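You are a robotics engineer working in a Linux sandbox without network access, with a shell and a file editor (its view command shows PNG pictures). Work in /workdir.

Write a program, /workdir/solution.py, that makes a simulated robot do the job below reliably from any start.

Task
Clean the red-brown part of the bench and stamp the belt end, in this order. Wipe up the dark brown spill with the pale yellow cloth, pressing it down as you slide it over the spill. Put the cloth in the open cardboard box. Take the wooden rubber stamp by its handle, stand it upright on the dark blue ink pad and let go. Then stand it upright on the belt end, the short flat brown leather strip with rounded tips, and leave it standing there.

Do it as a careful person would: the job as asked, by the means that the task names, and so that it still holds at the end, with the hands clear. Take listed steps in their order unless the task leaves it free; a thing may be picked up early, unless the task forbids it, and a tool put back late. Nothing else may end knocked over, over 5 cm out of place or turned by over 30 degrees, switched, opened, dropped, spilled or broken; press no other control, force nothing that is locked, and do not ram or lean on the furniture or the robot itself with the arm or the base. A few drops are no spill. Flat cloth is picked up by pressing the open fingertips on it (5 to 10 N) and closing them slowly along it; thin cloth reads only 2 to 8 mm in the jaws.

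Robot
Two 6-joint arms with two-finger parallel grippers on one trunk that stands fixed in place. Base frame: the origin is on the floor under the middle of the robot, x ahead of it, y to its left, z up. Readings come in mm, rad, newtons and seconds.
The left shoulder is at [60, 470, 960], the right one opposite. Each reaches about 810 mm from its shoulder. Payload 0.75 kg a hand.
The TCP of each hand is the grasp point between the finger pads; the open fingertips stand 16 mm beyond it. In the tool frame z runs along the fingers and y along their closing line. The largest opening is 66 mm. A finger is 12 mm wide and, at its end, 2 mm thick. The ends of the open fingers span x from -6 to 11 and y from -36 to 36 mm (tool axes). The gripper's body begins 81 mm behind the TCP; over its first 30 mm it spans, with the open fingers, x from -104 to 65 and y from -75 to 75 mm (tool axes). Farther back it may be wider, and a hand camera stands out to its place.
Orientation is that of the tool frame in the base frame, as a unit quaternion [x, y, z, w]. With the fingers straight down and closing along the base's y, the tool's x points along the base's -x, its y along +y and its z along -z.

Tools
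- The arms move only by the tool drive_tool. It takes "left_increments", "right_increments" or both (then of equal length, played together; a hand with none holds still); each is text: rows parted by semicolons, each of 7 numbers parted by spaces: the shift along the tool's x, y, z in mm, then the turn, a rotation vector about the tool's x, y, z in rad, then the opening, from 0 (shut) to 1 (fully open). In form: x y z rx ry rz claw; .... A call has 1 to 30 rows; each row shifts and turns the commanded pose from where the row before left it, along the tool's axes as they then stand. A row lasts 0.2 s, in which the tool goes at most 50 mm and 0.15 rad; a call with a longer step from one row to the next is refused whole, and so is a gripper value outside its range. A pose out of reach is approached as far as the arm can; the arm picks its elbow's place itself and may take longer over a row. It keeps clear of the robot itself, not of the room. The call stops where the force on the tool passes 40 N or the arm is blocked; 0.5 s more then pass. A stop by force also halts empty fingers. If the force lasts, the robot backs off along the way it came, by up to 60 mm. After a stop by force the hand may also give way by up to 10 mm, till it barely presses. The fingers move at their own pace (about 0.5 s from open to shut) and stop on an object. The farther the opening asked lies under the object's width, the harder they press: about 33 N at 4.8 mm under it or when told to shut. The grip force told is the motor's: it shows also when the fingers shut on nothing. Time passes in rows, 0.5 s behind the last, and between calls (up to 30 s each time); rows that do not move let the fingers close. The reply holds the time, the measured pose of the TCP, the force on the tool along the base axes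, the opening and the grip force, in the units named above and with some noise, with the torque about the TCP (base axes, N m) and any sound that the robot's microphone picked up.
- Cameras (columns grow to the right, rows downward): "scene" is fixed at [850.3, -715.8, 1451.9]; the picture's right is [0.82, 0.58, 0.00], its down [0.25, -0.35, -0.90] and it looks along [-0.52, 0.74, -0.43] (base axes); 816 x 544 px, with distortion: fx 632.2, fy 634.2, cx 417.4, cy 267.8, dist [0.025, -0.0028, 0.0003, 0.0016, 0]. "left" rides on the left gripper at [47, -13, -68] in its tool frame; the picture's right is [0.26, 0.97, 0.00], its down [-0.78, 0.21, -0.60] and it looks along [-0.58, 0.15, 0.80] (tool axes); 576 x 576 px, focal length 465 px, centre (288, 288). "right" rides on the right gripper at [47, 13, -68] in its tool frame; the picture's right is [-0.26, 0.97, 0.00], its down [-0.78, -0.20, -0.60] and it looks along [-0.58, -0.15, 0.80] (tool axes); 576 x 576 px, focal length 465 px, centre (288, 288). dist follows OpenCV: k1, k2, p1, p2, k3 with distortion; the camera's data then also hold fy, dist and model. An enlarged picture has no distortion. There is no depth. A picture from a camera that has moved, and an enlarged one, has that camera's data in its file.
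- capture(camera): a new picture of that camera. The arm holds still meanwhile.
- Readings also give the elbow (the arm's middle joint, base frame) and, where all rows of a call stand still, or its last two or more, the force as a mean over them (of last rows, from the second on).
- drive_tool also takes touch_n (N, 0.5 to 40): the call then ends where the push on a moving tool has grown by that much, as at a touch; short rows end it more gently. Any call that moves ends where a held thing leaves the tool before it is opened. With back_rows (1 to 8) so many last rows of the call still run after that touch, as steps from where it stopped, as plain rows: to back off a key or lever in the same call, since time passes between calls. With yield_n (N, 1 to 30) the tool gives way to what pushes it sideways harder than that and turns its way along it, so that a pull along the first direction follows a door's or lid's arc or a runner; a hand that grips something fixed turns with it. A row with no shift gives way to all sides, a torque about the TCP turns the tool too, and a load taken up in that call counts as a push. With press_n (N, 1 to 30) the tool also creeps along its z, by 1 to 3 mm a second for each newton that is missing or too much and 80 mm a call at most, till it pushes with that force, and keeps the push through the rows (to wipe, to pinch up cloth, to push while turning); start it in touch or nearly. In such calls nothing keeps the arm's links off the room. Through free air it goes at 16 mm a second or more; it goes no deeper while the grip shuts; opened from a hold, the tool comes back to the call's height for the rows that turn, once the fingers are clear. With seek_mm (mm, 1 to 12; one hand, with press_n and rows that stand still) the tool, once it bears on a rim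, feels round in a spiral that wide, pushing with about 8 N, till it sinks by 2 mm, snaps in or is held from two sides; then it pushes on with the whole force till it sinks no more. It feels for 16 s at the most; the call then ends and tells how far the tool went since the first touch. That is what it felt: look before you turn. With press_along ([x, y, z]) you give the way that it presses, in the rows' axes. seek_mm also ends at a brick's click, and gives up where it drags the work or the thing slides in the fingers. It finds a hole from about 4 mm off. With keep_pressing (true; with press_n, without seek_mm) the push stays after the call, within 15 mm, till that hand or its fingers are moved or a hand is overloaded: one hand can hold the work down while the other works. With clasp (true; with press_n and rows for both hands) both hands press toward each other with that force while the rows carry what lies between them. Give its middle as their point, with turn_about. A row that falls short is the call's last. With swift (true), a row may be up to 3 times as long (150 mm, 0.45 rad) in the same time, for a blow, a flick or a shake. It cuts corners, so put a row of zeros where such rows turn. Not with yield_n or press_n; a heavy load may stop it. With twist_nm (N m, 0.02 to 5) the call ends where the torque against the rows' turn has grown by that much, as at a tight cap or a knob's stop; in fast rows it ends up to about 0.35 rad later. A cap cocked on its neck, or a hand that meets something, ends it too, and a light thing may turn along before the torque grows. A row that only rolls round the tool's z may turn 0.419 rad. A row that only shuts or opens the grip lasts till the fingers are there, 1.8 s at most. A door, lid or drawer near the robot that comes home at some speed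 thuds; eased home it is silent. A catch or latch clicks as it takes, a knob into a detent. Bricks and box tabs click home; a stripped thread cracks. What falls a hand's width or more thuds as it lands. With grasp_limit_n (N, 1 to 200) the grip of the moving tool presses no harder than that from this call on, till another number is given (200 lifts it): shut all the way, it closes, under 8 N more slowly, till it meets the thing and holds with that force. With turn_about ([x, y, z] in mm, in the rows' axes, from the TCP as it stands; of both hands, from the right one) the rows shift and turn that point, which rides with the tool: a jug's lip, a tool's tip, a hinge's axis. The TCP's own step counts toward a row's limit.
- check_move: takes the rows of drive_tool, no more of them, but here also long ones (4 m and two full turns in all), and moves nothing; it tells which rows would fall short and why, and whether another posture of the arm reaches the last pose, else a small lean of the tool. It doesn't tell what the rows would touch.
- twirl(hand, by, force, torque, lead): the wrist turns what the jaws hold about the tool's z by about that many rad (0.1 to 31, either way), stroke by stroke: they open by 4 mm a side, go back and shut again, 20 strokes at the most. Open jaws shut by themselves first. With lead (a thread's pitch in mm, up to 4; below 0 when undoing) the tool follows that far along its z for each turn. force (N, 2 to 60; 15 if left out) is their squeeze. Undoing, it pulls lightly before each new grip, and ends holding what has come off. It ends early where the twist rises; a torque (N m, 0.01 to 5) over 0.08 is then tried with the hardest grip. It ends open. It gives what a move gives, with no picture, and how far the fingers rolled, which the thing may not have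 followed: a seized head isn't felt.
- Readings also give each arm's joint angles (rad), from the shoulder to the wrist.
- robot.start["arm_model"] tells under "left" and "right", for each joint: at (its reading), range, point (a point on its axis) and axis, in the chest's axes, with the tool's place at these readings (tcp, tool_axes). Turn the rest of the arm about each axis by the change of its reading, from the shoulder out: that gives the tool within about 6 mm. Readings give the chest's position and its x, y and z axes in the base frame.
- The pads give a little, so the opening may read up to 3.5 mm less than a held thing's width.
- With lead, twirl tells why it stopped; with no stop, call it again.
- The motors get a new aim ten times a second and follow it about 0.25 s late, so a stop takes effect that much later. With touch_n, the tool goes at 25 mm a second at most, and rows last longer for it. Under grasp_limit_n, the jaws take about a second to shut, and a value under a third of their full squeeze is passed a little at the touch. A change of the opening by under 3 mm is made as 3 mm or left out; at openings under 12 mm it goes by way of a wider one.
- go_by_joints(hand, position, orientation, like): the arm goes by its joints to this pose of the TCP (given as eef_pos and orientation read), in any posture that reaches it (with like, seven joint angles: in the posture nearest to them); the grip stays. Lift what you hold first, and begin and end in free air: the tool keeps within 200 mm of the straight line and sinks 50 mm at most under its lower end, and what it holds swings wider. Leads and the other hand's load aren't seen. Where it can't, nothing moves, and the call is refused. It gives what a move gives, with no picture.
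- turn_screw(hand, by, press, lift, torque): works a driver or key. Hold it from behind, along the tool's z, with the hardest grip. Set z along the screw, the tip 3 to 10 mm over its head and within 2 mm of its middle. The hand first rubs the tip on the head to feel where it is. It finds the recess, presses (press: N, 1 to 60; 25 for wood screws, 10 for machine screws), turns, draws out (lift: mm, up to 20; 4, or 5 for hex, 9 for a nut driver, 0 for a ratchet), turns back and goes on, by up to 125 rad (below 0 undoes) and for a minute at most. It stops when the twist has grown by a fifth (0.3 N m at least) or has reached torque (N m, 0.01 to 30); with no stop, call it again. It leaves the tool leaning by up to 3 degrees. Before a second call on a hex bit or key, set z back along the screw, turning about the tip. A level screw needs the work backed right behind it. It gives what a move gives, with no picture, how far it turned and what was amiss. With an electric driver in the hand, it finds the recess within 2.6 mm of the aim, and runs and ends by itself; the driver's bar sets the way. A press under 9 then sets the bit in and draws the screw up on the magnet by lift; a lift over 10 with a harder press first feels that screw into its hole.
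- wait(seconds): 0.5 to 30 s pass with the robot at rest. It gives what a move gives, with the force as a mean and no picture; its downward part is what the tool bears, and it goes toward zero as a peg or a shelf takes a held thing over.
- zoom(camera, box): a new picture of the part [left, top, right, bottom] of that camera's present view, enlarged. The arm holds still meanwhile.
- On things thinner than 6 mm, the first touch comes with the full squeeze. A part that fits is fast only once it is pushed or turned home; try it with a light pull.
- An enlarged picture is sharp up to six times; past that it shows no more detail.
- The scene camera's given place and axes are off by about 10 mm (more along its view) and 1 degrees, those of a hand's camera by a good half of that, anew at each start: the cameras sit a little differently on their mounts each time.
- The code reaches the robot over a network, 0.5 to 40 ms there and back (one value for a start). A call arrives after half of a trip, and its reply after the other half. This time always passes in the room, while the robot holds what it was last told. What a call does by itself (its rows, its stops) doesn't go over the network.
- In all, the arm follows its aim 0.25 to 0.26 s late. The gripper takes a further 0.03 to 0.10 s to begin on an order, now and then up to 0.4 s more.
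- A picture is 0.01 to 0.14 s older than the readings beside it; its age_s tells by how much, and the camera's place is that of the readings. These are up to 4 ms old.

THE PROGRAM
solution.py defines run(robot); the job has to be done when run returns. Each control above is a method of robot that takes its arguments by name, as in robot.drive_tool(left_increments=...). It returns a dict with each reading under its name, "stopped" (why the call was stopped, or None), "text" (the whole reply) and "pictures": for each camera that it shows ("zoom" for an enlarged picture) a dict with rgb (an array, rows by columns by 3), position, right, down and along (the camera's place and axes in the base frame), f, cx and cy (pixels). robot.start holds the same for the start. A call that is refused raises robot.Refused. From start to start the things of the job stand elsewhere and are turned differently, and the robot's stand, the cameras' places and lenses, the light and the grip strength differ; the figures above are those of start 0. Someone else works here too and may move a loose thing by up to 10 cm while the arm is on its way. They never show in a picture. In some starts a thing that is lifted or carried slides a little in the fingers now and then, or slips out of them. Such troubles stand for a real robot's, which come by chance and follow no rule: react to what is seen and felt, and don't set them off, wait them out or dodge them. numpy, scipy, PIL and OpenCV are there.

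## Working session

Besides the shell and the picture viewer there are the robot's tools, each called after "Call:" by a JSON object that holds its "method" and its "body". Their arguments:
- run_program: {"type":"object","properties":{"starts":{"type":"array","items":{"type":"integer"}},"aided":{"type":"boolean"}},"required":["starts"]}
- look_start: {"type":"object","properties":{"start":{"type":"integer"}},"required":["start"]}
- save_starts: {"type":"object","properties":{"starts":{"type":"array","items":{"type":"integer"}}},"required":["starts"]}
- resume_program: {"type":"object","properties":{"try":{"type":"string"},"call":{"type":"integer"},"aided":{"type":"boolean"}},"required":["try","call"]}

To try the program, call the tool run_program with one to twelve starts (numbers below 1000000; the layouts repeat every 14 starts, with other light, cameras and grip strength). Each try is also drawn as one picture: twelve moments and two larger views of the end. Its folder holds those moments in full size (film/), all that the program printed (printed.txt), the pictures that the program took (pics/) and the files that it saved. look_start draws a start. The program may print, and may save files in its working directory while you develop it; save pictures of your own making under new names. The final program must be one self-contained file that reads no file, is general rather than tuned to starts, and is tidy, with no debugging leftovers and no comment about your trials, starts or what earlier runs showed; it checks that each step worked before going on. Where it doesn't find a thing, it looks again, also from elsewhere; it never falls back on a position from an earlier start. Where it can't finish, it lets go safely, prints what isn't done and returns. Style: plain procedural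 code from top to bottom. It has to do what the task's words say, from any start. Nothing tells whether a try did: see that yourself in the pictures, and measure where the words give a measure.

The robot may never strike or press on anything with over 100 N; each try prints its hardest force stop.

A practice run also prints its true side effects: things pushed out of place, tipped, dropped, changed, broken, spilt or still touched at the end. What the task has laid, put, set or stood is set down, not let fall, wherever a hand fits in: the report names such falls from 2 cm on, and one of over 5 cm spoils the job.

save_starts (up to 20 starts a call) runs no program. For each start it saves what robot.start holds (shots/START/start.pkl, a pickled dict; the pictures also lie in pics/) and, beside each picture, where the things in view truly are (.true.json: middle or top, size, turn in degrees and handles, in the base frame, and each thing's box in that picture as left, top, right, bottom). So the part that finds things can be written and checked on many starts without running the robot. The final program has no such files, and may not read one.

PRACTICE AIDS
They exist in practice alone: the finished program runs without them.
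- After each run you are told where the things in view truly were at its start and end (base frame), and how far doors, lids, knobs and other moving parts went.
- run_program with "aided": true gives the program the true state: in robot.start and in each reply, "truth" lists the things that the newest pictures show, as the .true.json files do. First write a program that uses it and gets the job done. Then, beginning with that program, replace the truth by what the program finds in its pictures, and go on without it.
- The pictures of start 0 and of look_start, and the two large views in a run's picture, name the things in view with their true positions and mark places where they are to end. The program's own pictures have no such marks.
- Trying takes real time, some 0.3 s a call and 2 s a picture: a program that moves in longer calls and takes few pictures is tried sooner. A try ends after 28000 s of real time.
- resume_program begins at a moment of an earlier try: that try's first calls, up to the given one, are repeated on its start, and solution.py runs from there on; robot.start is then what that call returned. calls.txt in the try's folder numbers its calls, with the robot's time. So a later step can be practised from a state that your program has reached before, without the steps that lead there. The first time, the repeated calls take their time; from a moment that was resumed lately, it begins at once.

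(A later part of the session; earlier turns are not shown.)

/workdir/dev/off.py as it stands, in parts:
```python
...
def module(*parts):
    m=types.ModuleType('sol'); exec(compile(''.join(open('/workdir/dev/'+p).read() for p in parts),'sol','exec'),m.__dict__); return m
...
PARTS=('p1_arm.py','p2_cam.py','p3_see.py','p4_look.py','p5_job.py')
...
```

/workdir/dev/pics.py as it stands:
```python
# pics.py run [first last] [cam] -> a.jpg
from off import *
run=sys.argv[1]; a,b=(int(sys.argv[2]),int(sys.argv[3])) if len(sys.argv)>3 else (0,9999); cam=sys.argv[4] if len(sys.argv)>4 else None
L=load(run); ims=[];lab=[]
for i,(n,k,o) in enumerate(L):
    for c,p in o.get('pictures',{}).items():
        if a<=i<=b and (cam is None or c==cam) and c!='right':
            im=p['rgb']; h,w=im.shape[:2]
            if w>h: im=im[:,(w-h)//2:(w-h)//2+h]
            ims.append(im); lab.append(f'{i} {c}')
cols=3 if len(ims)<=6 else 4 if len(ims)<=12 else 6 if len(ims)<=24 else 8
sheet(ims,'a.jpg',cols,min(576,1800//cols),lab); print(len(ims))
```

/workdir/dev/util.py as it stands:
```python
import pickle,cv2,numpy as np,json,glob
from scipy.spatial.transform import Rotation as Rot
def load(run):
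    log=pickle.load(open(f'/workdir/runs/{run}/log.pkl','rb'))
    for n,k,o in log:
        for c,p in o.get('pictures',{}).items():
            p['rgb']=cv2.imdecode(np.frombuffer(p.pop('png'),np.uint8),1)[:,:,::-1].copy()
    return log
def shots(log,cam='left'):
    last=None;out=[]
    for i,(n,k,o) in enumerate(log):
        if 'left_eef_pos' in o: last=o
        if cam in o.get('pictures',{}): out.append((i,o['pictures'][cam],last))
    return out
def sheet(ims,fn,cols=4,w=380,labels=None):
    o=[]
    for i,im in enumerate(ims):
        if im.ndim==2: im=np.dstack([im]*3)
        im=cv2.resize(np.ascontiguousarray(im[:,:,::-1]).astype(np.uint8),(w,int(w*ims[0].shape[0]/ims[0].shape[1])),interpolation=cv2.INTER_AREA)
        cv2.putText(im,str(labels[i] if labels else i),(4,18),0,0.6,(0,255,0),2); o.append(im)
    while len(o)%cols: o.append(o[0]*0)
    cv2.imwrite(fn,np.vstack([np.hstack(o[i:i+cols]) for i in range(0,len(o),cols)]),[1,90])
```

Call:
{"method": "run_program", "body": {"starts": [2,3,13,12,6,7], "aided": true}}

```text
start 2: the program ran to its end; ended at 272 s after 191 calls; force stops 0; side effects: none; picture: runs/012_start2/film.png
truly, at the start (base frame, mm): polishing cloth middle [701.0, 259.0, 886.0], its own corners [[600.0, 256.0, 886.0], [702.0, 163.0, 886.0], [798.0, 261.0, 888.0], [697.0, 354.0, 886.0]], 100% lying open; offcut box middle [489.0, -6.0, 920.0], turned -103.0 degrees; rubber stamp middle [503.0, 394.0, 924.0], turned -25.0 degrees; ink pad middle [373.0, 225.0, 892.0], turned -72.0 degrees; belt end blank middle [325.0, 113.0, 887.0], turned -45.0 degrees; small leather offcut middle [468.0, 43.0, 890.0], turned -104.0 degrees
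truly, at the end (base frame, mm): polishing cloth middle [484.0, -7.0, 907.0], its own corners [[444.0, 20.0, 890.0], [486.0, -23.0, 890.0], [543.0, -10.0, 893.0], [484.0, 26.0, 892.0]], 36% lying open; offcut box middle [489.0, -6.0, 920.0], turned -103.0 degrees; rubber stamp middle [313.0, 129.0, 928.0], turned -44.0 degrees; ink pad middle [373.0, 225.0, 892.0], turned -72.0 degrees; belt end blank middle [326.0, 113.0, 887.0], turned -45.0 degrees
.3, -3.7, 6.1] 
#93 t155 hover [1.4, 0.0, 0.9] | w 21.9 33.3 F [4.3, -3.3, 9.1] 
#94 t157 set [2.22, -0.2, 0.69] | w 21.9 32.4 F [4.2, -4.3, 10.3] 
#103 t166 off pad [-1.53, -1.71, -0.0] 0.86 0.87 | w 65.6 0.1 F [10.6, -8.0, 6.6] 
#109 t170 off belt [41.8, -113.54, -0.48] 0.86 0.59 | w 65.6 0.0 F [-6.4, 13.4, -10.2] 
#109 t170 plan 69.24 [0.0, -40.0, -1.04, -82.6] lean 0 yaw 2 | w 65.6 0.0 F [-6.4, 13.4, -10.2] 
#112 t174 stamp at 20 [-0.55, 0.39, 0.0] 0.88 1.0 | w 65.6 0.1 F [-3.4, 2.4, 2.8] 
#115 t177 stamp at 0 [-0.09, 0.49, 0.0] 0.75 1.0 | w 65.6 0.0 F [1.9, -1.4, 6.8] 
#117 t180 gripped [1.99, 0.54, 53.67] | w 21.3 33.4 F [1.1, -0.8, 7.4] 
#121 t184 held [0.77, -0.54, -1.53] [-0.29, 0.46, 0.29] 0.88 0.67 | w 21.3 32.9 F [-7.0, 10.9, -2.3] 
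#121 t184 target [0.54, -0.98, 0.0] 0.53 0.74 0.6100000143051147 | w 21.3 32.9 F [-7.0, 10.9, -2.3] 
#122 t185 hover [-0.23, -0.86, 16.71] | w 21.3 33.1 F [2.9, -2.7, 6.4] 
#124 t186 held [-0.08, -0.2, 0.15] [-0.01, -0.13, -0.09] 0.88 0.68 | w 21.3 32.5 F [2.4, -2.4, 6.3] 
#124 t186 target [0.63, -1.01, 0.0] 0.53 0.45 0.5799999833106995 | w 21.3 32.5 F [2.4, -2.4, 6.3] 
#125 t187 hover [-0.14, -0.76, 9.97] | w 21.3 33.3 F [1.1, -1.2, 4.9] 
#126 t188 hover [1.23, 1.25, 0.67] | w 21.3 32.9 F [3.0, -4.7, 8.4] 
#127 t190 set [1.5, 0.87, 0.57] | w 21.3 33.3 F [4.4, -7.1, 14.6] 
#139 t206 off belt [-20.23, -1.42, 0.01] 0.82 0.4 | w 65.9 0.1 F [8.4, -12.2, 7.3] 
#139 t206 plan 68.7 [0.0, -80.0, -4.53, -79.86] lean 0 yaw 27 | w 65.9 0.1 F [8.4, -12.2, 7.3] 
#142 t212 stamp at 20 [-0.46, 0.3, 0.0] 0.88 1.0 | w 65.9 0.1 F [-9.8, 14.5, -5.2] 
#145 t215 stamp at 0 [-0.18, -0.15, 0.0] 0.8 1.0 | w 65.9 0.1 F [1.4, -2.9, 6.5] 
#147 t218 gripped [0.9, 0.39, 53.82] | w 21.3 33.1 F [-0.4, 0.4, 5.9] 
#151 t221 held [0.65, -0.31, -0.99] [-0.48, 0.29, 0.09] 0.95 0.62 | w 21.3 33.8 F [12.1, -14.3, 2.3] 
#151 t221 target [1.12, -2.43, 0.0] 0.29 0.89 0.5099999904632568 | w 21.3 33.8 F [12.1, -14.3, 2.3] 
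#152 t222 hover [0.8, 0.29, 17.45] | w 21.3 32.6 F [3.0, -3.5, 6.8] 
#154 t223 held [-0.16, 0.04, 0.14] [0.26, -0.25, -0.11] 0.92 0.63 | w 21.3 33.4 F [2.9, -2.6, 6.1] 
#154 t223 target [1.22, -2.79, 0.0] 0.38 0.58 0.5 | w 21.3 33.4 F [2.9, -2.6, 6.1] 
#155 t224 hover [0.14, -0.63, 11.01] | w 21.3 33.0 F [0.9, -3.8, 6.9] 
#156 t225 hover [1.27, 0.88, 0.71] | w 21.3 33.0 F [4.2, -4.4, 12.0] 
#157 t227 set [1.44, 1.22, 0.49] | w 21.3 32.8 F [4.1, -6.4, 12.0] 
#190 t269 off belt [18.4, -2.26, 0.02] 0.83 0.5 | w 65.9 0.1 F [11.4, -12.7, 8.4]

start 3: the program crashed; ended at 126 s after 63 calls; force stops 3, the hardest at 40 N; side effects: none; picture: runs/012_start3/film.png
truly, at the start (base frame, mm): polishing cloth middle [701.0, 259.0, 886.0], its own corners [[600.0, 256.0, 886.0], [702.0, 163.0, 886.0], [798.0, 261.0, 888.0], [697.0, 354.0, 886.0]], 100% lying open; offcut box middle [549.0, -21.0, 920.0], turned 38.0 degrees; rubber stamp middle [576.0, 297.0, 924.0], turned 156.0 degrees; ink pad middle [445.0, 124.0, 892.0], turned -56.0 degrees; belt end blank middle [325.0, 113.0, 887.0], turned -45.0 degrees; small leather offcut middle [495.0, -23.0, 890.0], turned 54.0 degrees
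truly, at the end (base frame, mm): polishing cloth middle [545.0, -20.0, 904.0], its own corners [[491.0, 7.0, 890.0], [584.0, -53.0, 890.0], [563.0, -31.0, 898.0], [551.0, 31.0, 892.0]], 31% lying open; offcut box middle [549.0, -21.0, 920.0], turned 37.0 degrees; rubber stamp middle [576.0, 297.0, 924.0], turned 156.0 degrees; ink pad middle [445.0, 124.0, 892.0], turned -56.0 degrees; belt end blank middle [325.0, 113.0, 887.0], turned -45.0 degrees; small leather offcut middle [495.0, -23.0, 890.0], turned 54.0 degrees; grained leather scrap middle [743.0, -70.0, 889.0], turned -45.0 degrees; leather scrap middle [749.0, -91.0, 886.0], turned -45.0 degrees; grained leather scrap middle [762.0, -102.0, 887.0], turned -45.0 degrees; rotary tool switch middle [665.0, -253.0, 918.0], slid to 0.0 (shut 0.0, open 7.0); rotary tool middle [693.0, -231.0, 900.0], turned 39.0 degrees; sanding drum middle [771.0, -169.0, 900.0], turned to 0.0 degrees (shut 0.0, open 360.0); rounded leather panel middle [790.0, -323.0, 891.0], turned -44.0 degrees; rotary tool cord middle [934.0, 35.0, 875.0]; rounded leather panel middle [799.0, -323.0, 893.0], turned -41.0 degrees; rounded leather panel middle [813.0, -322.0, 894.0], turned -38.0 degrees
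truly, parts that move: sanding drum turns from 0 (shut) to 360 (open) degrees: 0 at the start, 0 to 0 on the way, 0 at the end; rotary tool switch slides from 0 (shut) to 7 (open) mm: 0 at the start, 0 to 0 on the way, 0 at the end
#21 t22 survey 885.7 [579.13, 303.05, 885.7] [555.68, -13.43, 885.7] [450.15, 128.67, 885.7] [330.0, 116.93, 885.7] [706.07, 266.32, 885.7] [533.76, 225.67, 885.7] | w 66.0 0.0 F [17.8, -8.6, 9.5] 
#24 t38 plan 12.48 [694.08, 270.02, 887.7] lean 33 yaw -47 | w 66.0 0.1 F [-25.9, 8.8, -8.3] 
#29 t44 under 1.0 | w 66.0 0.1 F [-21.2, 3.5, -0.9] 
#32 t54 pinched [3.2, -5.21, 1.01] | w 2.1 33.2 F [8.9, -2.7, 11.2] 
#33 t57 plan 22.23 16 lean 3 yaw 63 | w 2.1 33.1 F [1.2, 0.5, -7.5] 
#39 t80 wiped -1.45 [8.18, -2.17, -1.69] | w 2.1 33.0 F [20.1, -10.0, 14.9] 
#41 t83 plan 21.98 16 lean 21 yaw 49 | w 2.1 32.8 F [-26.4, 11.8, -13.4] 
#47 t103 wiped -0.08 [8.38, 4.21, 0.33] | w 2.1 32.5 F [-8.6, 14.2, 14.6] 
#52 t110 left 1.0 0 | w 2.1 32.8 F [0.5, -1.2, 2.5] 
#52 t110 plan 24.09 0 62 [555.68, -13.43, 947.7] lean 36 yaw -44 | w 2.1 32.8 F [0.5, -1.2, 2.5] 
#56 t116 box kept 0.9200000166893005 | w 2.1 32.7 F [-19.7, 19.4, -9.2] 
#58 STOPPED stopped in row 3 (left hand): the force on the tool passed its limit at 40 N (the readings are from after the stop); the commanded pose is now the mea [-24.2, 21.6, -7.2]
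#58 t120 down [-0.05, -0.4, 15.47] | w 2.1 32.7 F [-24.2, 21.6, -7.2] stopped in row 3 (left hand): the force on the tool passed its limit at 40 N (the readings are from after the stop); the commanded pose is now the measured one
#61 STOPPED stopped in row 3 (left hand): the force on the tool passed its limit at 40 N (the readings are from after the stop); the commanded pose is now the mea [-6.1, 7.0, 1.3]
#63 STOPPED stopped in row 6 (left hand): the force on the tool passed its limit at 40 N (the readings are from after the stop); the commanded pose is now the mea [-16.3, 15.2, -3.5]
Traceback (most recent call last):
  File "solution.py", line 1204, in run
    _run(r)
    ~~~~^^^
  File "solution.py", line 1159, in run
    stow_cloth(rig)
    ~~~~~~~~~~^^^^^
  File "solution.py", line 989, in stow_cloth
    rise(rig, CLEAR + 30)
    ~~~~^^^^^^^^^^^^^^^^^
  File "solution.py", line 682, in rise
    go(rig, [lifted(rig, *hand_pose(rig), height)], step)
    ~~^^^^^^^^^^^^^^^^^^^^^^^^^^^^^^^^^^^^^^^^^^^^^^^^^^^
  File "solution.py", line 678, in go
    raise GiveUp("the arm is held up on its way")
<run_path>.GiveUp: the arm is held up on its way

start 13: the program crashed; ended at 333 s after 253 calls; force stops 0; side effects: none; picture: runs/012_start13/film.png
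truly, at the start (base frame, mm): polishing cloth middle [736.0, 224.0, 886.0], its own corners [[636.0, 221.0, 886.0], [737.0, 128.0, 886.0], [833.0, 226.0, 888.0], [732.0, 319.0, 886.0]], 100% lying open; offcut box middle [558.0, -35.0, 920.0], turned -39.0 degrees; rubber stamp middle [504.0, 251.0, 924.0], turned -132.0 degrees; ink pad middle [448.0, 120.0, 892.0], turned 117.0 degrees; belt end blank middle [361.0, 78.0, 887.0], turned -45.0 degrees; small leather offcut middle [504.0, -31.0, 890.0], turned -41.0 degrees
truly, at the end (base frame, mm): polishing cloth middle [548.0, -19.0, 905.0], its own corners [[492.0, 33.0, 890.0], [544.0, -57.0, 890.0], [575.0, -6.0, 892.0], [531.0, 12.0, 892.0]], 33% lying open; offcut box middle [558.0, -35.0, 920.0], turned -39.0 degrees; rubber stamp middle [360.0, 79.0, 928.0], turned -45.0 degrees; ink pad middle [448.0, 120.0, 892.0], turned 117.0 degrees; belt end blank middle [361.0, 78.0, 887.0], turned -45.0 degrees; small leather offcut middle [504.0, -31.0, 890.0], turned -41.0 degrees
truly, parts that move: sanding drum turns from 0 (shut) to 360 (open) degrees: 0 at the start, 0 to 0 on the way, 0 at the end; rotary tool switch slides from 0 (shut) to 7 (open) mm: 0 at the start, 0 to 0 on the way, 0 at the end
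, 1.3, 5.3] 
#85 t137 held [0.73, -0.51, -1.35] [0.57, 0.45, 0.12] 0.9 0.69 | w 21.4 32.7 F [-17.0, 16.3, -5.2] 
#85 t137 target [0.23, 0.37, 0.0] 0.77 0.39 1.0 | w 21.4 32.7 F [-17.0, 16.3, -5.2] 
#87 t138 hover [0.59, 0.69, 16.88] | w 21.4 33.1 F [23.0, -19.3, 3.8] 
#89 t139 held [-0.32, 0.11, 0.44] [0.05, -0.11, -0.07] 0.92 0.69 | w 21.4 32.8 F [22.3, -19.3, 3.6] 
#89 t139 target [0.27, 0.34, 0.0] 0.82 0.43 1.0 | w 21.4 32.8 F [22.3, -19.3, 3.6] 
#91 t141 hover [0.6, 0.42, 8.74] | w 21.4 33.2 F [-2.7, 0.8, 3.9] 
#92 t142 hover [0.79, 0.31, 1.7] | w 21.4 33.3 F [23.0, -18.3, 5.1] 
#93 t144 set [2.5, -0.77, 1.44] | w 21.4 32.8 F [17.4, -14.3, 9.7] 
#102 t154 off pad [-1.88, -1.33, 0.0] 0.87 0.87 | w 66.0 0.1 F [18.8, -17.3, 7.3] 
#108 t159 off belt [-35.93, -91.46, -0.32] 0.86 0.56 | w 66.0 0.1 F [9.3, -12.9, 3.7] 
#108 t159 plan 37.56 [0.0, -50.0, -3.59, -78.16] lean 0 yaw 8 | w 66.0 0.1 F [9.3, -12.9, 3.7] 
#111 t163 stamp at 20 [-0.99, 1.16, 0.0] 0.83 1.0 | w 66.0 0.1 F [-21.0, 19.4, -10.8] 
#114 t166 stamp at 0 [-0.24, -0.33, 0.0] 0.75 1.0 | w 66.0 0.1 F [22.7, -21.1, 5.2] 
#116 t169 gripped [3.54, -1.03, 56.4] | w 22.0 32.9 F [12.5, -11.6, 0.3] 
#120 t172 held [0.38, -0.12, -2.17] [-1.1, -0.48, -0.15] 0.94 0.67 | w 22.0 33.1 F [18.0, -18.9, 2.6] 
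#120 t172 target [0.68, -1.76, 0.0] 0.53 0.89 0.5 | w 22.0 33.1 F [18.0, -18.9, 2.6] 
#122 t175 hover [0.23, 1.1, 16.23] | w 22.0 32.9 F [-13.5, 16.0, -4.7] 
#124 t176 held [0.15, -0.36, -0.44] [-0.26, 0.06, -0.05] 0.91 0.71 | w 22.0 33.1 F [-11.8, 15.4, -4.5] 
#124 t176 target [0.82, -1.73, 0.0] 0.52 0.79 0.5600000023841858 | w 22.0 33.1 F [-11.8, 15.4, -4.5] 
#125 t176 hover [0.68, -0.28, 11.24] | w 22.0 32.3 F [2.7, -2.0, 6.2] 
#126 t178 hover [-0.3, -0.08, 1.64] | w 22.0 32.9 F [5.3, -8.6, 11.4] 
#127 t180 set [0.22, -0.41, 1.36] | w 22.0 32.5 F [1.2, -2.2, 7.9] 
Traceback (most recent call last):
  File "solution.py", line 1204, in run
    _run(r)
    ~~~~^^^
  File "solution.py", line 1162, in run
    stand_stamp_on(rig, "belt")
    ~~~~~~~~~~~~~~^^^^^^^^^^^^^
  File "solution.py", line 1130, in stand_stamp_on
    locate(rig, name)
    ~~~~~~^^^^^^^^^^^
  File "solution.py", line 775, in locate
    raise GiveUp(f"the {name} can't be made out")
<run_path>.GiveUp: the belt can't be made out

start 12: the program crashed; ended at 281 s after 204 calls; force stops 0; side effects: none; picture: runs/012_start12/film.png
truly, at the start (base frame, mm): polishing cloth middle [736.0, 224.0, 886.0], its own corners [[636.0, 221.0, 886.0], [737.0, 128.0, 886.0], [833.0, 226.0, 888.0], [732.0, 319.0, 886.0]], 100% lying open; offcut box middle [605.0, -55.0, 920.0], turned 55.0 degrees; rubber stamp middle [547.0, 354.0, 924.0], turned -154.0 degrees; ink pad middle [441.0, 130.0, 892.0], turned -35.0 degrees; belt end blank middle [361.0, 78.0, 887.0], turned -45.0 degrees
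truly, at the end (base frame, mm): polishing cloth middle [618.0, -55.0, 906.0], its own corners [[555.0, -18.0, 890.0], [633.0, -102.0, 896.0], [632.0, -13.0, 896.0], [595.0, -50.0, 891.0]], 36% lying open; offcut box middle [605.0, -55.0, 920.0], turned 55.0 degrees; rubber stamp middle [358.0, 78.0, 928.0], turned -45.0 degrees; ink pad middle [441.0, 130.0, 892.0], turned -35.0 degrees; belt end blank middle [361.0, 78.0, 887.0], turned -45.0 degrees; small leather offcut middle [606.0, 0.0, 890.0], turned 51.0 degrees; small leather offcut middle [554.0, -73.0, 890.0], turned 71.0 degrees
truly, parts that move: sanding drum turns from 0 (shut) to 360 (open) degrees: 0 at the start, 0 to 0 on the way, 0 at the end; rotary tool switch slides from 0 (shut) to 7 (open) mm: 0 at the start, 0 to 0 on the way, 0 at the end
4.4, 14.7, -4.8] 
#92 t153 target [-0.02, 0.43, 0.0] 0.8 0.41 1.0 | w 21.2 29.9 F [-14.4, 14.7, -4.8] 
#93 t154 hover [-0.79, -0.95, 16.22] | w 21.2 29.9 F [-16.0, 14.4, -5.7] 
#95 t155 held [0.05, -0.01, 0.09] [0.67, 0.1, -0.01] 0.87 0.74 | w 21.2 30.0 F [-15.9, 14.4, -6.1] 
#95 t155 target [-0.3, 0.5, 0.0] 0.73 0.38 1.0 | w 21.2 30.0 F [-15.9, 14.4, -6.1] 
#96 t156 hover [0.69, 1.56, 9.21] | w 21.2 30.2 F [19.1, -15.6, 2.5] 
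#97 t158 hover [-0.06, -1.41, 2.78] | w 21.2 29.8 F [1.6, -1.5, 2.3] 
#98 t160 set [0.87, -2.69, 1.82] | w 21.2 30.5 F [-1.6, 2.5, 3.5] 
#107 t170 off pad [-7.62, 1.35, 0.01] 0.87 0.75 | w 66.0 0.1 F [15.3, -14.3, 6.2] 
#113 t176 off belt [-24.2, -93.26, 0.18] 0.86 0.62 | w 66.0 0.1 F [10.6, -14.0, 3.8] 
#113 t176 plan 109.85 [0.0, -70.0, -12.13, -69.93] lean 0 yaw 28 | w 66.0 0.1 F [10.6, -14.0, 3.8] 
#116 t181 stamp at 20 [-0.63, 1.36, 0.0] 0.85 1.0 | w 66.0 0.0 F [-18.2, 15.0, -9.1] 
#119 t183 stamp at 0 [-0.09, -0.56, 0.0] 0.73 1.0 | w 66.0 0.1 F [17.1, -16.8, 4.4] 
#121 t186 gripped [-0.08, 0.77, 54.56] | w 21.6 30.2 F [-4.2, 3.0, 1.9] 
#125 t190 held [-1.64, -1.11, -1.09] [0.01, -1.17, 0.05] 0.87 0.66 | w 21.6 29.8 F [13.5, -17.7, 3.4] 
#125 t190 target [0.74, -0.92, 0.0] 0.46 0.89 0.4300000071525574 | w 21.6 29.8 F [13.5, -17.7, 3.4] 
#126 t191 hover [0.28, -0.01, 15.39] | w 21.6 29.8 F [-3.1, 3.4, 1.0] 
#128 t192 held [0.17, -0.13, -0.01] [0.25, -0.3, -0.02] 0.93 0.64 | w 21.6 29.7 F [-5.7, 5.9, 0.2] 
#128 t192 target [0.71, -1.19, 0.0] 0.57 0.82 0.5899999737739563 | w 21.6 29.7 F [-5.7, 5.9, 0.2] 
#130 t194 hover [0.23, 0.33, 10.2] | w 21.6 30.2 F [14.1, -15.5, 2.2] 
#131 t195 hover [-1.1, -1.04, 0.92] | w 21.6 30.3 F [4.4, -6.4, 12.2] 
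#132 t197 set [-1.1, -1.5, 0.93] | w 21.6 30.0 F [4.2, -4.2, 10.2] 
Traceback (most recent call last):
  File "solution.py", line 1204, in run
    _run(r)
    ~~~~^^^
  File "solution.py", line 1162, in run
    stand_stamp_on(rig, "belt")
    ~~~~~~~~~~~~~~^^^^^^^^^^^^^
  File "solution.py", line 1130, in stand_stamp_on
    locate(rig, name)
    ~~~~~~^^^^^^^^^^^
  File "solution.py", line 770, in locate
    survey(rig, [name])
    ~~~~~~^^^^^^^^^^^^^
  File "solution.py", line 738, in survey
    raise GiveUp(f"not found: {', '.join(missing)}")
<run_path>.GiveUp: not found: belt

start 6: the program ran to its end; ended at 197 s after 137 calls; force stops 0; side effects: none; picture: runs/012_start6/film.png
truly, at the start (base frame, mm): polishing cloth middle [701.0, 259.0, 886.0], its own corners [[600.0, 256.0, 886.0], [702.0, 163.0, 886.0], [798.0, 261.0, 888.0], [697.0, 354.0, 886.0]], 100% lying open; offcut box middle [512.0, -76.0, 920.0], turned -51.0 degrees; rubber stamp middle [515.0, 364.0, 924.0], turned -60.0 degrees; ink pad middle [413.0, 264.0, 892.0], turned 123.0 degrees; belt end blank middle [325.0, 113.0, 887.0], turned -45.0 degrees
truly, at the end (base frame, mm): polishing cloth middle [516.0, -74.0, 913.0], its own corners [[463.0, -34.0, 890.0], [517.0, -106.0, 893.0], [580.0, -101.0, 900.0], [513.0, -62.0, 891.0]], 31% lying open; offcut box middle [512.0, -76.0, 920.0], turned -51.0 degrees; rubber stamp middle [326.0, 112.0, 928.0], turned -45.0 degrees; ink pad middle [413.0, 264.0, 892.0], turned 123.0 degrees; belt end blank middle [325.0, 113.0, 887.0], turned -45.0 degrees
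truly, parts that move: sanding drum turns from 0 (shut) to 360 (open) degrees: 0 at the start, 0 to 0 on the way, 0 at the end; rotary tool switch slides from 0 (shut) to 7 (open) mm: 0 at the start, 0 to 0 on the way, 0 at the end
 [22.7, -26.8, 1.0] 
#65 t118 in box 0.10999999940395355 None | w 66.0 0.0 F [18.5, -21.7, 9.1] 
#69 t121 left 1.0 0 | w 66.0 0.0 F [-19.3, 10.4, -8.3] 
#75 t127 off pad [28.07, -140.68, -0.05] 0.88 0.94 | w 66.0 0.1 F [13.9, -8.1, 4.9] 
#75 t127 plan 172.87 [0.0, -30.0, 1.47, -49.61] lean 0 yaw 17 | w 66.0 0.1 F [13.9, -8.1, 4.9] 
#78 t131 stamp at 20 [-0.36, 0.35, 0.0] 0.83 1.0 | w 66.0 0.1 F [-17.8, 4.3, -6.3] 
#81 t133 stamp at 0 [-0.04, -0.05, 0.0] 0.79 1.0 | w 66.0 0.2 F [2.9, -1.4, 5.7] 
#83 t136 gripped [2.43, -1.87, 54.4] | w 21.9 32.9 F [-11.3, 2.7, -0.2] 
#87 t141 held [2.18, 1.05, -0.91] [-0.85, 1.44, -0.04] 0.91 0.72 | w 21.9 33.3 F [14.1, -7.8, -0.6] 
#87 t141 target [0.15, 0.42, 0.0] 0.76 0.39 0.949999988079071 | w 21.9 33.3 F [14.1, -7.8, -0.6] 
#88 t142 hover [-0.56, 0.45, 16.55] | w 21.9 33.3 F [2.1, 0.1, 4.0] 
#90 t143 held [0.08, 0.01, 0.05] [0.06, -0.06, -0.1] 0.92 0.73 | w 21.9 33.3 F [0.0, 1.2, 4.1] 
#90 t143 target [-0.11, 0.49, 0.0] 0.82 0.43 0.949999988079071 | w 21.9 33.3 F [0.0, 1.2, 4.1] 
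#92 t144 hover [0.8, 0.6, 9.5] | w 21.9 32.9 F [0.8, -1.8, 6.6] 
#93 t146 hover [-0.41, 0.03, 2.8] | w 21.9 33.0 F [6.5, -1.4, 15.1] 
#94 t148 set [-0.13, -0.17, 2.79] | w 21.9 33.1 F [2.1, 0.2, 11.5] 
#103 t157 off pad [-0.65, -0.54, 0.01] 0.87 0.92 | w 65.8 0.1 F [1.9, -0.2, 5.8] 
#109 t162 off belt [43.38, -170.32, -0.22] 0.87 0.61 | w 65.8 0.1 F [-7.2, 11.8, -8.7] 
#109 t162 plan 101.92 [0.0, -40.0, -8.1, -75.68] lean 0 yaw 9 | w 65.8 0.1 F [-7.2, 11.8, -8.7] 
#112 t167 stamp at 20 [-0.49, 0.85, 0.0] 0.81 1.0 | w 65.8 0.0 F [-10.0, 6.0, -1.6] 
#115 t169 stamp at 0 [-0.53, -0.26, 0.0] 0.71 1.0 | w 65.8 0.2 F [-0.5, -0.8, 6.1] 
#117 t172 gripped [0.84, 1.46, 54.52] | w 21.4 32.9 F [0.8, 1.1, 5.0] 
#121 t177 held [0.1, -0.23, -2.8] [0.57, 0.15, 0.14] 0.91 0.69 | w 21.4 32.9 F [-2.9, 5.6, -0.2] 
#121 t177 target [-0.78, 0.86, 0.0] 0.51 0.89 0.6000000238418579 | w 21.4 32.9 F [-2.9, 5.6, -0.2] 
#122 t178 hover [-0.02, -0.0, 15.66] | w 21.4 33.2 F [5.2, -7.5, 3.7] 
#124 t179 held [-0.1, -0.32, -0.31] [0.02, -0.32, -0.46] 0.93 0.67 | w 21.4 32.8 F [5.6, -7.8, 3.3] 
#124 t179 target [0.27, 0.3, 0.0] 0.45 0.75 0.47999998927116394 | w 21.4 32.8 F [5.6, -7.8, 3.3] 
#125 t180 hover [0.61, 0.12, 11.68] | w 21.4 33.1 F [0.9, -2.0, 5.4] 
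#126 t181 hover [0.1, -0.24, 2.98] | w 21.2 33.2 F [6.3, -7.2, 16.7] 
#127 t183 set [0.39, -0.39, 2.97] | w 21.2 32.6 F [0.1, 0.9, 8.2] 
#136 t194 off belt [-2.04, 0.23, 0.01] 0.81 0.44 | w 66.0 0.1 F [3.2, -3.4, -5.2]

start 7: the program ran to its end; ended at 203 s after 139 calls; force stops 0; side effects: none; picture: runs/012_start7/film.png
truly, at the start (base frame, mm): polishing cloth middle [701.0, 259.0, 886.0], its own corners [[600.0, 256.0, 886.0], [702.0, 163.0, 886.0], [798.0, 261.0, 888.0], [697.0, 354.0, 886.0]], 100% lying open; offcut box middle [510.0, -6.0, 920.0], turned -109.0 degrees; rubber stamp middle [564.0, 316.0, 924.0], turned -73.0 degrees; ink pad middle [394.0, 258.0, 892.0], turned -69.0 degrees; belt end blank middle [325.0, 113.0, 887.0], turned -45.0 degrees; small leather offcut middle [495.0, 45.0, 890.0], turned -111.0 degrees; small leather offcut middle [465.0, -39.0, 890.0], turned -108.0 degrees
truly, at the end (base frame, mm): polishing cloth middle [508.0, -6.0, 909.0], its own corners [[522.0, 60.0, 890.0], [484.0, -1.0, 890.0], [512.0, -40.0, 892.0], [509.0, 2.0, 891.0]], 26% lying open; offcut box middle [510.0, -6.0, 920.0], turned -110.0 degrees; rubber stamp middle [325.0, 113.0, 928.0], turned -45.0 degrees; ink pad middle [394.0, 258.0, 892.0], turned -69.0 degrees; belt end blank middle [325.0, 113.0, 887.0], turned -45.0 degrees
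truly, parts that move: rotary tool switch slides from 0 (shut) to 7 (open) mm: 0 at the start, 0 to 0 on the way, 0 at the end
3.9] 
#65 t125 in box 0.10999999940395355 None | w 66.0 0.1 F [10.4, -11.3, 2.6] 
#69 t128 left 1.0 0 | w 66.0 0.0 F [-2.3, 1.1, 1.5] 
#75 t134 off pad [-4.83, -179.48, -0.06] 0.89 0.95 | w 66.0 0.0 F [12.5, -8.6, 5.5] 
#75 t134 plan 110.25 [0.0, -20.0, 0.97, -38.79] lean 0 yaw 4 | w 66.0 0.0 F [12.5, -8.6, 5.5] 
#78 t138 stamp at 20 [0.13, 0.13, 0.0] 0.84 1.0 | w 66.0 0.0 F [-25.9, 6.7, -8.0] 
#81 t140 stamp at 0 [-0.15, 0.12, 0.0] 0.75 1.0 | w 66.0 0.2 F [23.1, -7.1, 1.8] 
#83 t143 gripped [-0.21, 0.31, 54.36] | w 21.4 31.4 F [-7.8, 2.8, -0.4] 
#87 t148 held [1.97, -0.25, -0.68] [0.06, 1.97, 0.42] 0.88 0.67 | w 21.4 30.9 F [15.7, -8.4, 1.4] 
#87 t148 target [-0.1, 0.88, 0.0] 0.76 0.4 0.9900000095367432 | w 21.4 30.9 F [15.7, -8.4, 1.4] 
#88 t149 hover [0.31, 0.39, 15.8] | w 21.4 31.2 F [15.5, -9.3, 0.8] 
#90 t150 held [-0.23, 0.19, -0.63] [0.11, -0.71, 0.01] 0.92 0.65 | w 21.4 31.4 F [15.3, -8.4, 0.9] 
#90 t150 target [-0.05, 1.05, 0.0] 0.85 0.44 0.9800000190734863 | w 21.4 31.4 F [15.3, -8.4, 0.9] 
#91 t150 hover [-0.39, -0.19, 11.64] | w 21.4 31.0 F [-1.5, 0.9, 5.2] 
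#92 t152 hover [1.1, 0.84, 1.9] | w 21.4 31.1 F [5.1, -2.8, 13.6] 
#93 t154 set [1.68, 0.73, 1.89] | w 21.4 31.3 F [-1.2, 1.1, 8.8] 
#102 t162 off pad [-0.84, -0.86, -0.0] 0.85 0.85 | w 66.0 0.0 F [10.0, -5.8, 4.9] 
#108 t167 off belt [52.52, -151.74, -0.43] 0.87 0.61 | w 66.0 0.0 F [-8.0, 11.9, -8.0] 
#108 t167 plan 85.22 [0.0, -30.0, -8.08, -75.39] lean 0 yaw -2 | w 66.0 0.0 F [-8.0, 11.9, -8.0] 
#111 t171 stamp at 20 [-0.34, 0.82, 0.0] 0.85 1.0 | w 66.0 0.0 F [-11.8, 6.7, -2.1] 
#114 t173 stamp at 0 [-0.62, 0.01, 0.0] 0.73 1.0 | w 66.0 0.0 F [1.7, -2.2, 6.5] 
#116 t176 gripped [1.96, -2.55, 54.63] | w 21.4 30.6 F [-8.6, 5.3, 0.1] 
#120 t181 held [1.36, 1.19, -3.08] [-0.72, 0.27, -0.18] 0.91 0.72 | w 21.4 31.0 F [-9.4, 13.6, -4.5] 
#120 t181 target [-0.61, 0.13, 0.0] 0.51 0.85 0.5600000023841858 | w 21.4 31.0 F [-9.4, 13.6, -4.5] 
#123 t183 hover [-0.35, 0.66, 14.28] | w 21.4 31.0 F [-0.4, 0.5, -9.0] 
#125 t184 held [-0.05, 0.06, -0.26] [-0.13, -0.21, -0.14] 0.93 0.71 | w 21.4 30.8 F [-0.2, 0.1, -7.6] 
#125 t184 target [-0.75, 1.03, 0.0] 0.46 0.83 0.5099999904632568 | w 21.4 30.8 F [-0.2, 0.1, -7.6] 
#127 t186 hover [0.38, -0.43, 10.93] | w 21.4 31.0 F [1.1, -1.6, 5.4] 
#128 t187 hover [0.02, 0.19, 2.77] | w 21.4 30.8 F [6.7, -8.4, 15.7] 
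#129 t189 set [-0.09, 0.12, 2.66] | w 21.4 31.0 F [4.2, -4.6, 14.5] 
#138 t200 off belt [-0.15, 0.02, 0.0] 0.86 0.39 | w 66.0 0.1 F [2.2, -1.6, -6.0]
```

```bash
cd /workdir/dev && cat > t13.py <<'E'
from off import *
m=module(*PARTS)
D=[]
for run in sorted(os.listdir('../runs')):
    if not run.startswith(('011','012')): continue
    L=pickle.load(open(f'/workdir/runs/{run}/log.pkl','rb'))
    for i,(n,k,o) in enumerate(L):
        if n=='drive_tool':
            R=Rot.from_quat(o['left_orientation']).as_matrix(); d=np.linalg.norm(np.array(o['left_eef_pos'])-200*R[:,2]-[60,470,960])
            D.append((d,o['left_joint angles'][3],np.linalg.norm(o['left_wrist_force'])))
            if run=='012_start3' and i>50: print(i,round(d),o['left_joint angles'],o['left_eef_pos'],o['left_wrist_force'],o['left_wrist_torque'],k['left_increments'][:60],k['left_increments'].count(';')+1,(o['stopped'] or '')[:30])
D=np.array(D)
for lo in range(540,610,8):
    s=(D[:,0]>=lo)&(D[:,0]<lo+8)
    if s.any(): print(lo,s.sum(),D[s,1].mean().round(2),np.percentile(D[s,2],[50,90,100]))
E
python t13.py; python pics.py 012_start3 28 70
```

```text
53 588 [0.777, 0.686, 0.0, 0.682, 0.024, 0.929, -0.009] [542.1, -8.7, 1081.8] [-22.1, 22.2, -11.1] [0.26, 0.26, 0.04] 0.00000 0.00000 0.00000 0.00000 0.00000 0.00000 0.00000; -10 14 
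57 595 [0.771, 0.883, 0.0, 0.578, 0.037, 1.059, -0.016] [546.5, -11.2, 975.3] [-26.1, 24.7, -8.0] [-0.18, -0.31, 0.09] 15.79028 1.91982 11.23583 0.00349 0.04695 -0.00800 0.00000;  9 
58 593 [0.773, 0.869, 0.0, 0.599, 0.035, 1.042, -0.009] [545.9, -11.8, 978.1] [-24.2, 21.6, -7.2] [-0.17, -0.22, 0.09] -13.41687 -3.59334 -21.64193 -0.00444 -0.04427 0.00283 0.000 3 stopped in row 3 (left hand): 
60 594 [0.773, 0.869, 0.0, 0.599, 0.038, 1.04, -0.009] [545.5, -12.3, 978.4] [4.0, -4.0, 1.3] [0.12, 0.03, 0.02] 0.00000 0.00000 0.00000 0.00000 0.00000 0.00000 0.11182; 0.0 5 
61 590 [0.773, 0.84, 0.0, 0.648, 0.033, 0.997, -0.01] [546.1, -11.4, 982.8] [-6.1, 7.0, 1.3] [0.03, 0.08, -0.05] -10.04234 -0.72666 -14.37492 0.00199 -0.03491 0.00191 0.5500 4 stopped in row 3 (left hand): 
63 590 [0.773, 0.82, 0.0, 0.651, 0.035, 0.984, 0.0] [546.8, -12.0, 996.5] [-16.3, 15.2, -3.5] [-0.33, -0.17, 0.01] -5.61145 -0.47196 -7.60695 0.00070 -0.01645 -0.00492 0.55000 7 stopped in row 6 (left hand): 
540 27 1.1 [20.59 27.13 27.37]
548 44 1.05 [20.74 26.51 29.1 ]
556 30 0.99 [23.4  26.94 30.29]
564 27 0.93 [25.99 29.66 32.44]
572 51 0.82 [25.03 29.03 34.25]
580 92 0.72 [24.03 31.94 37.66]
588 66 0.65 [27.65 35.83 39.02]
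596 2 0.55 [34.4  34.43 34.43]
7
```

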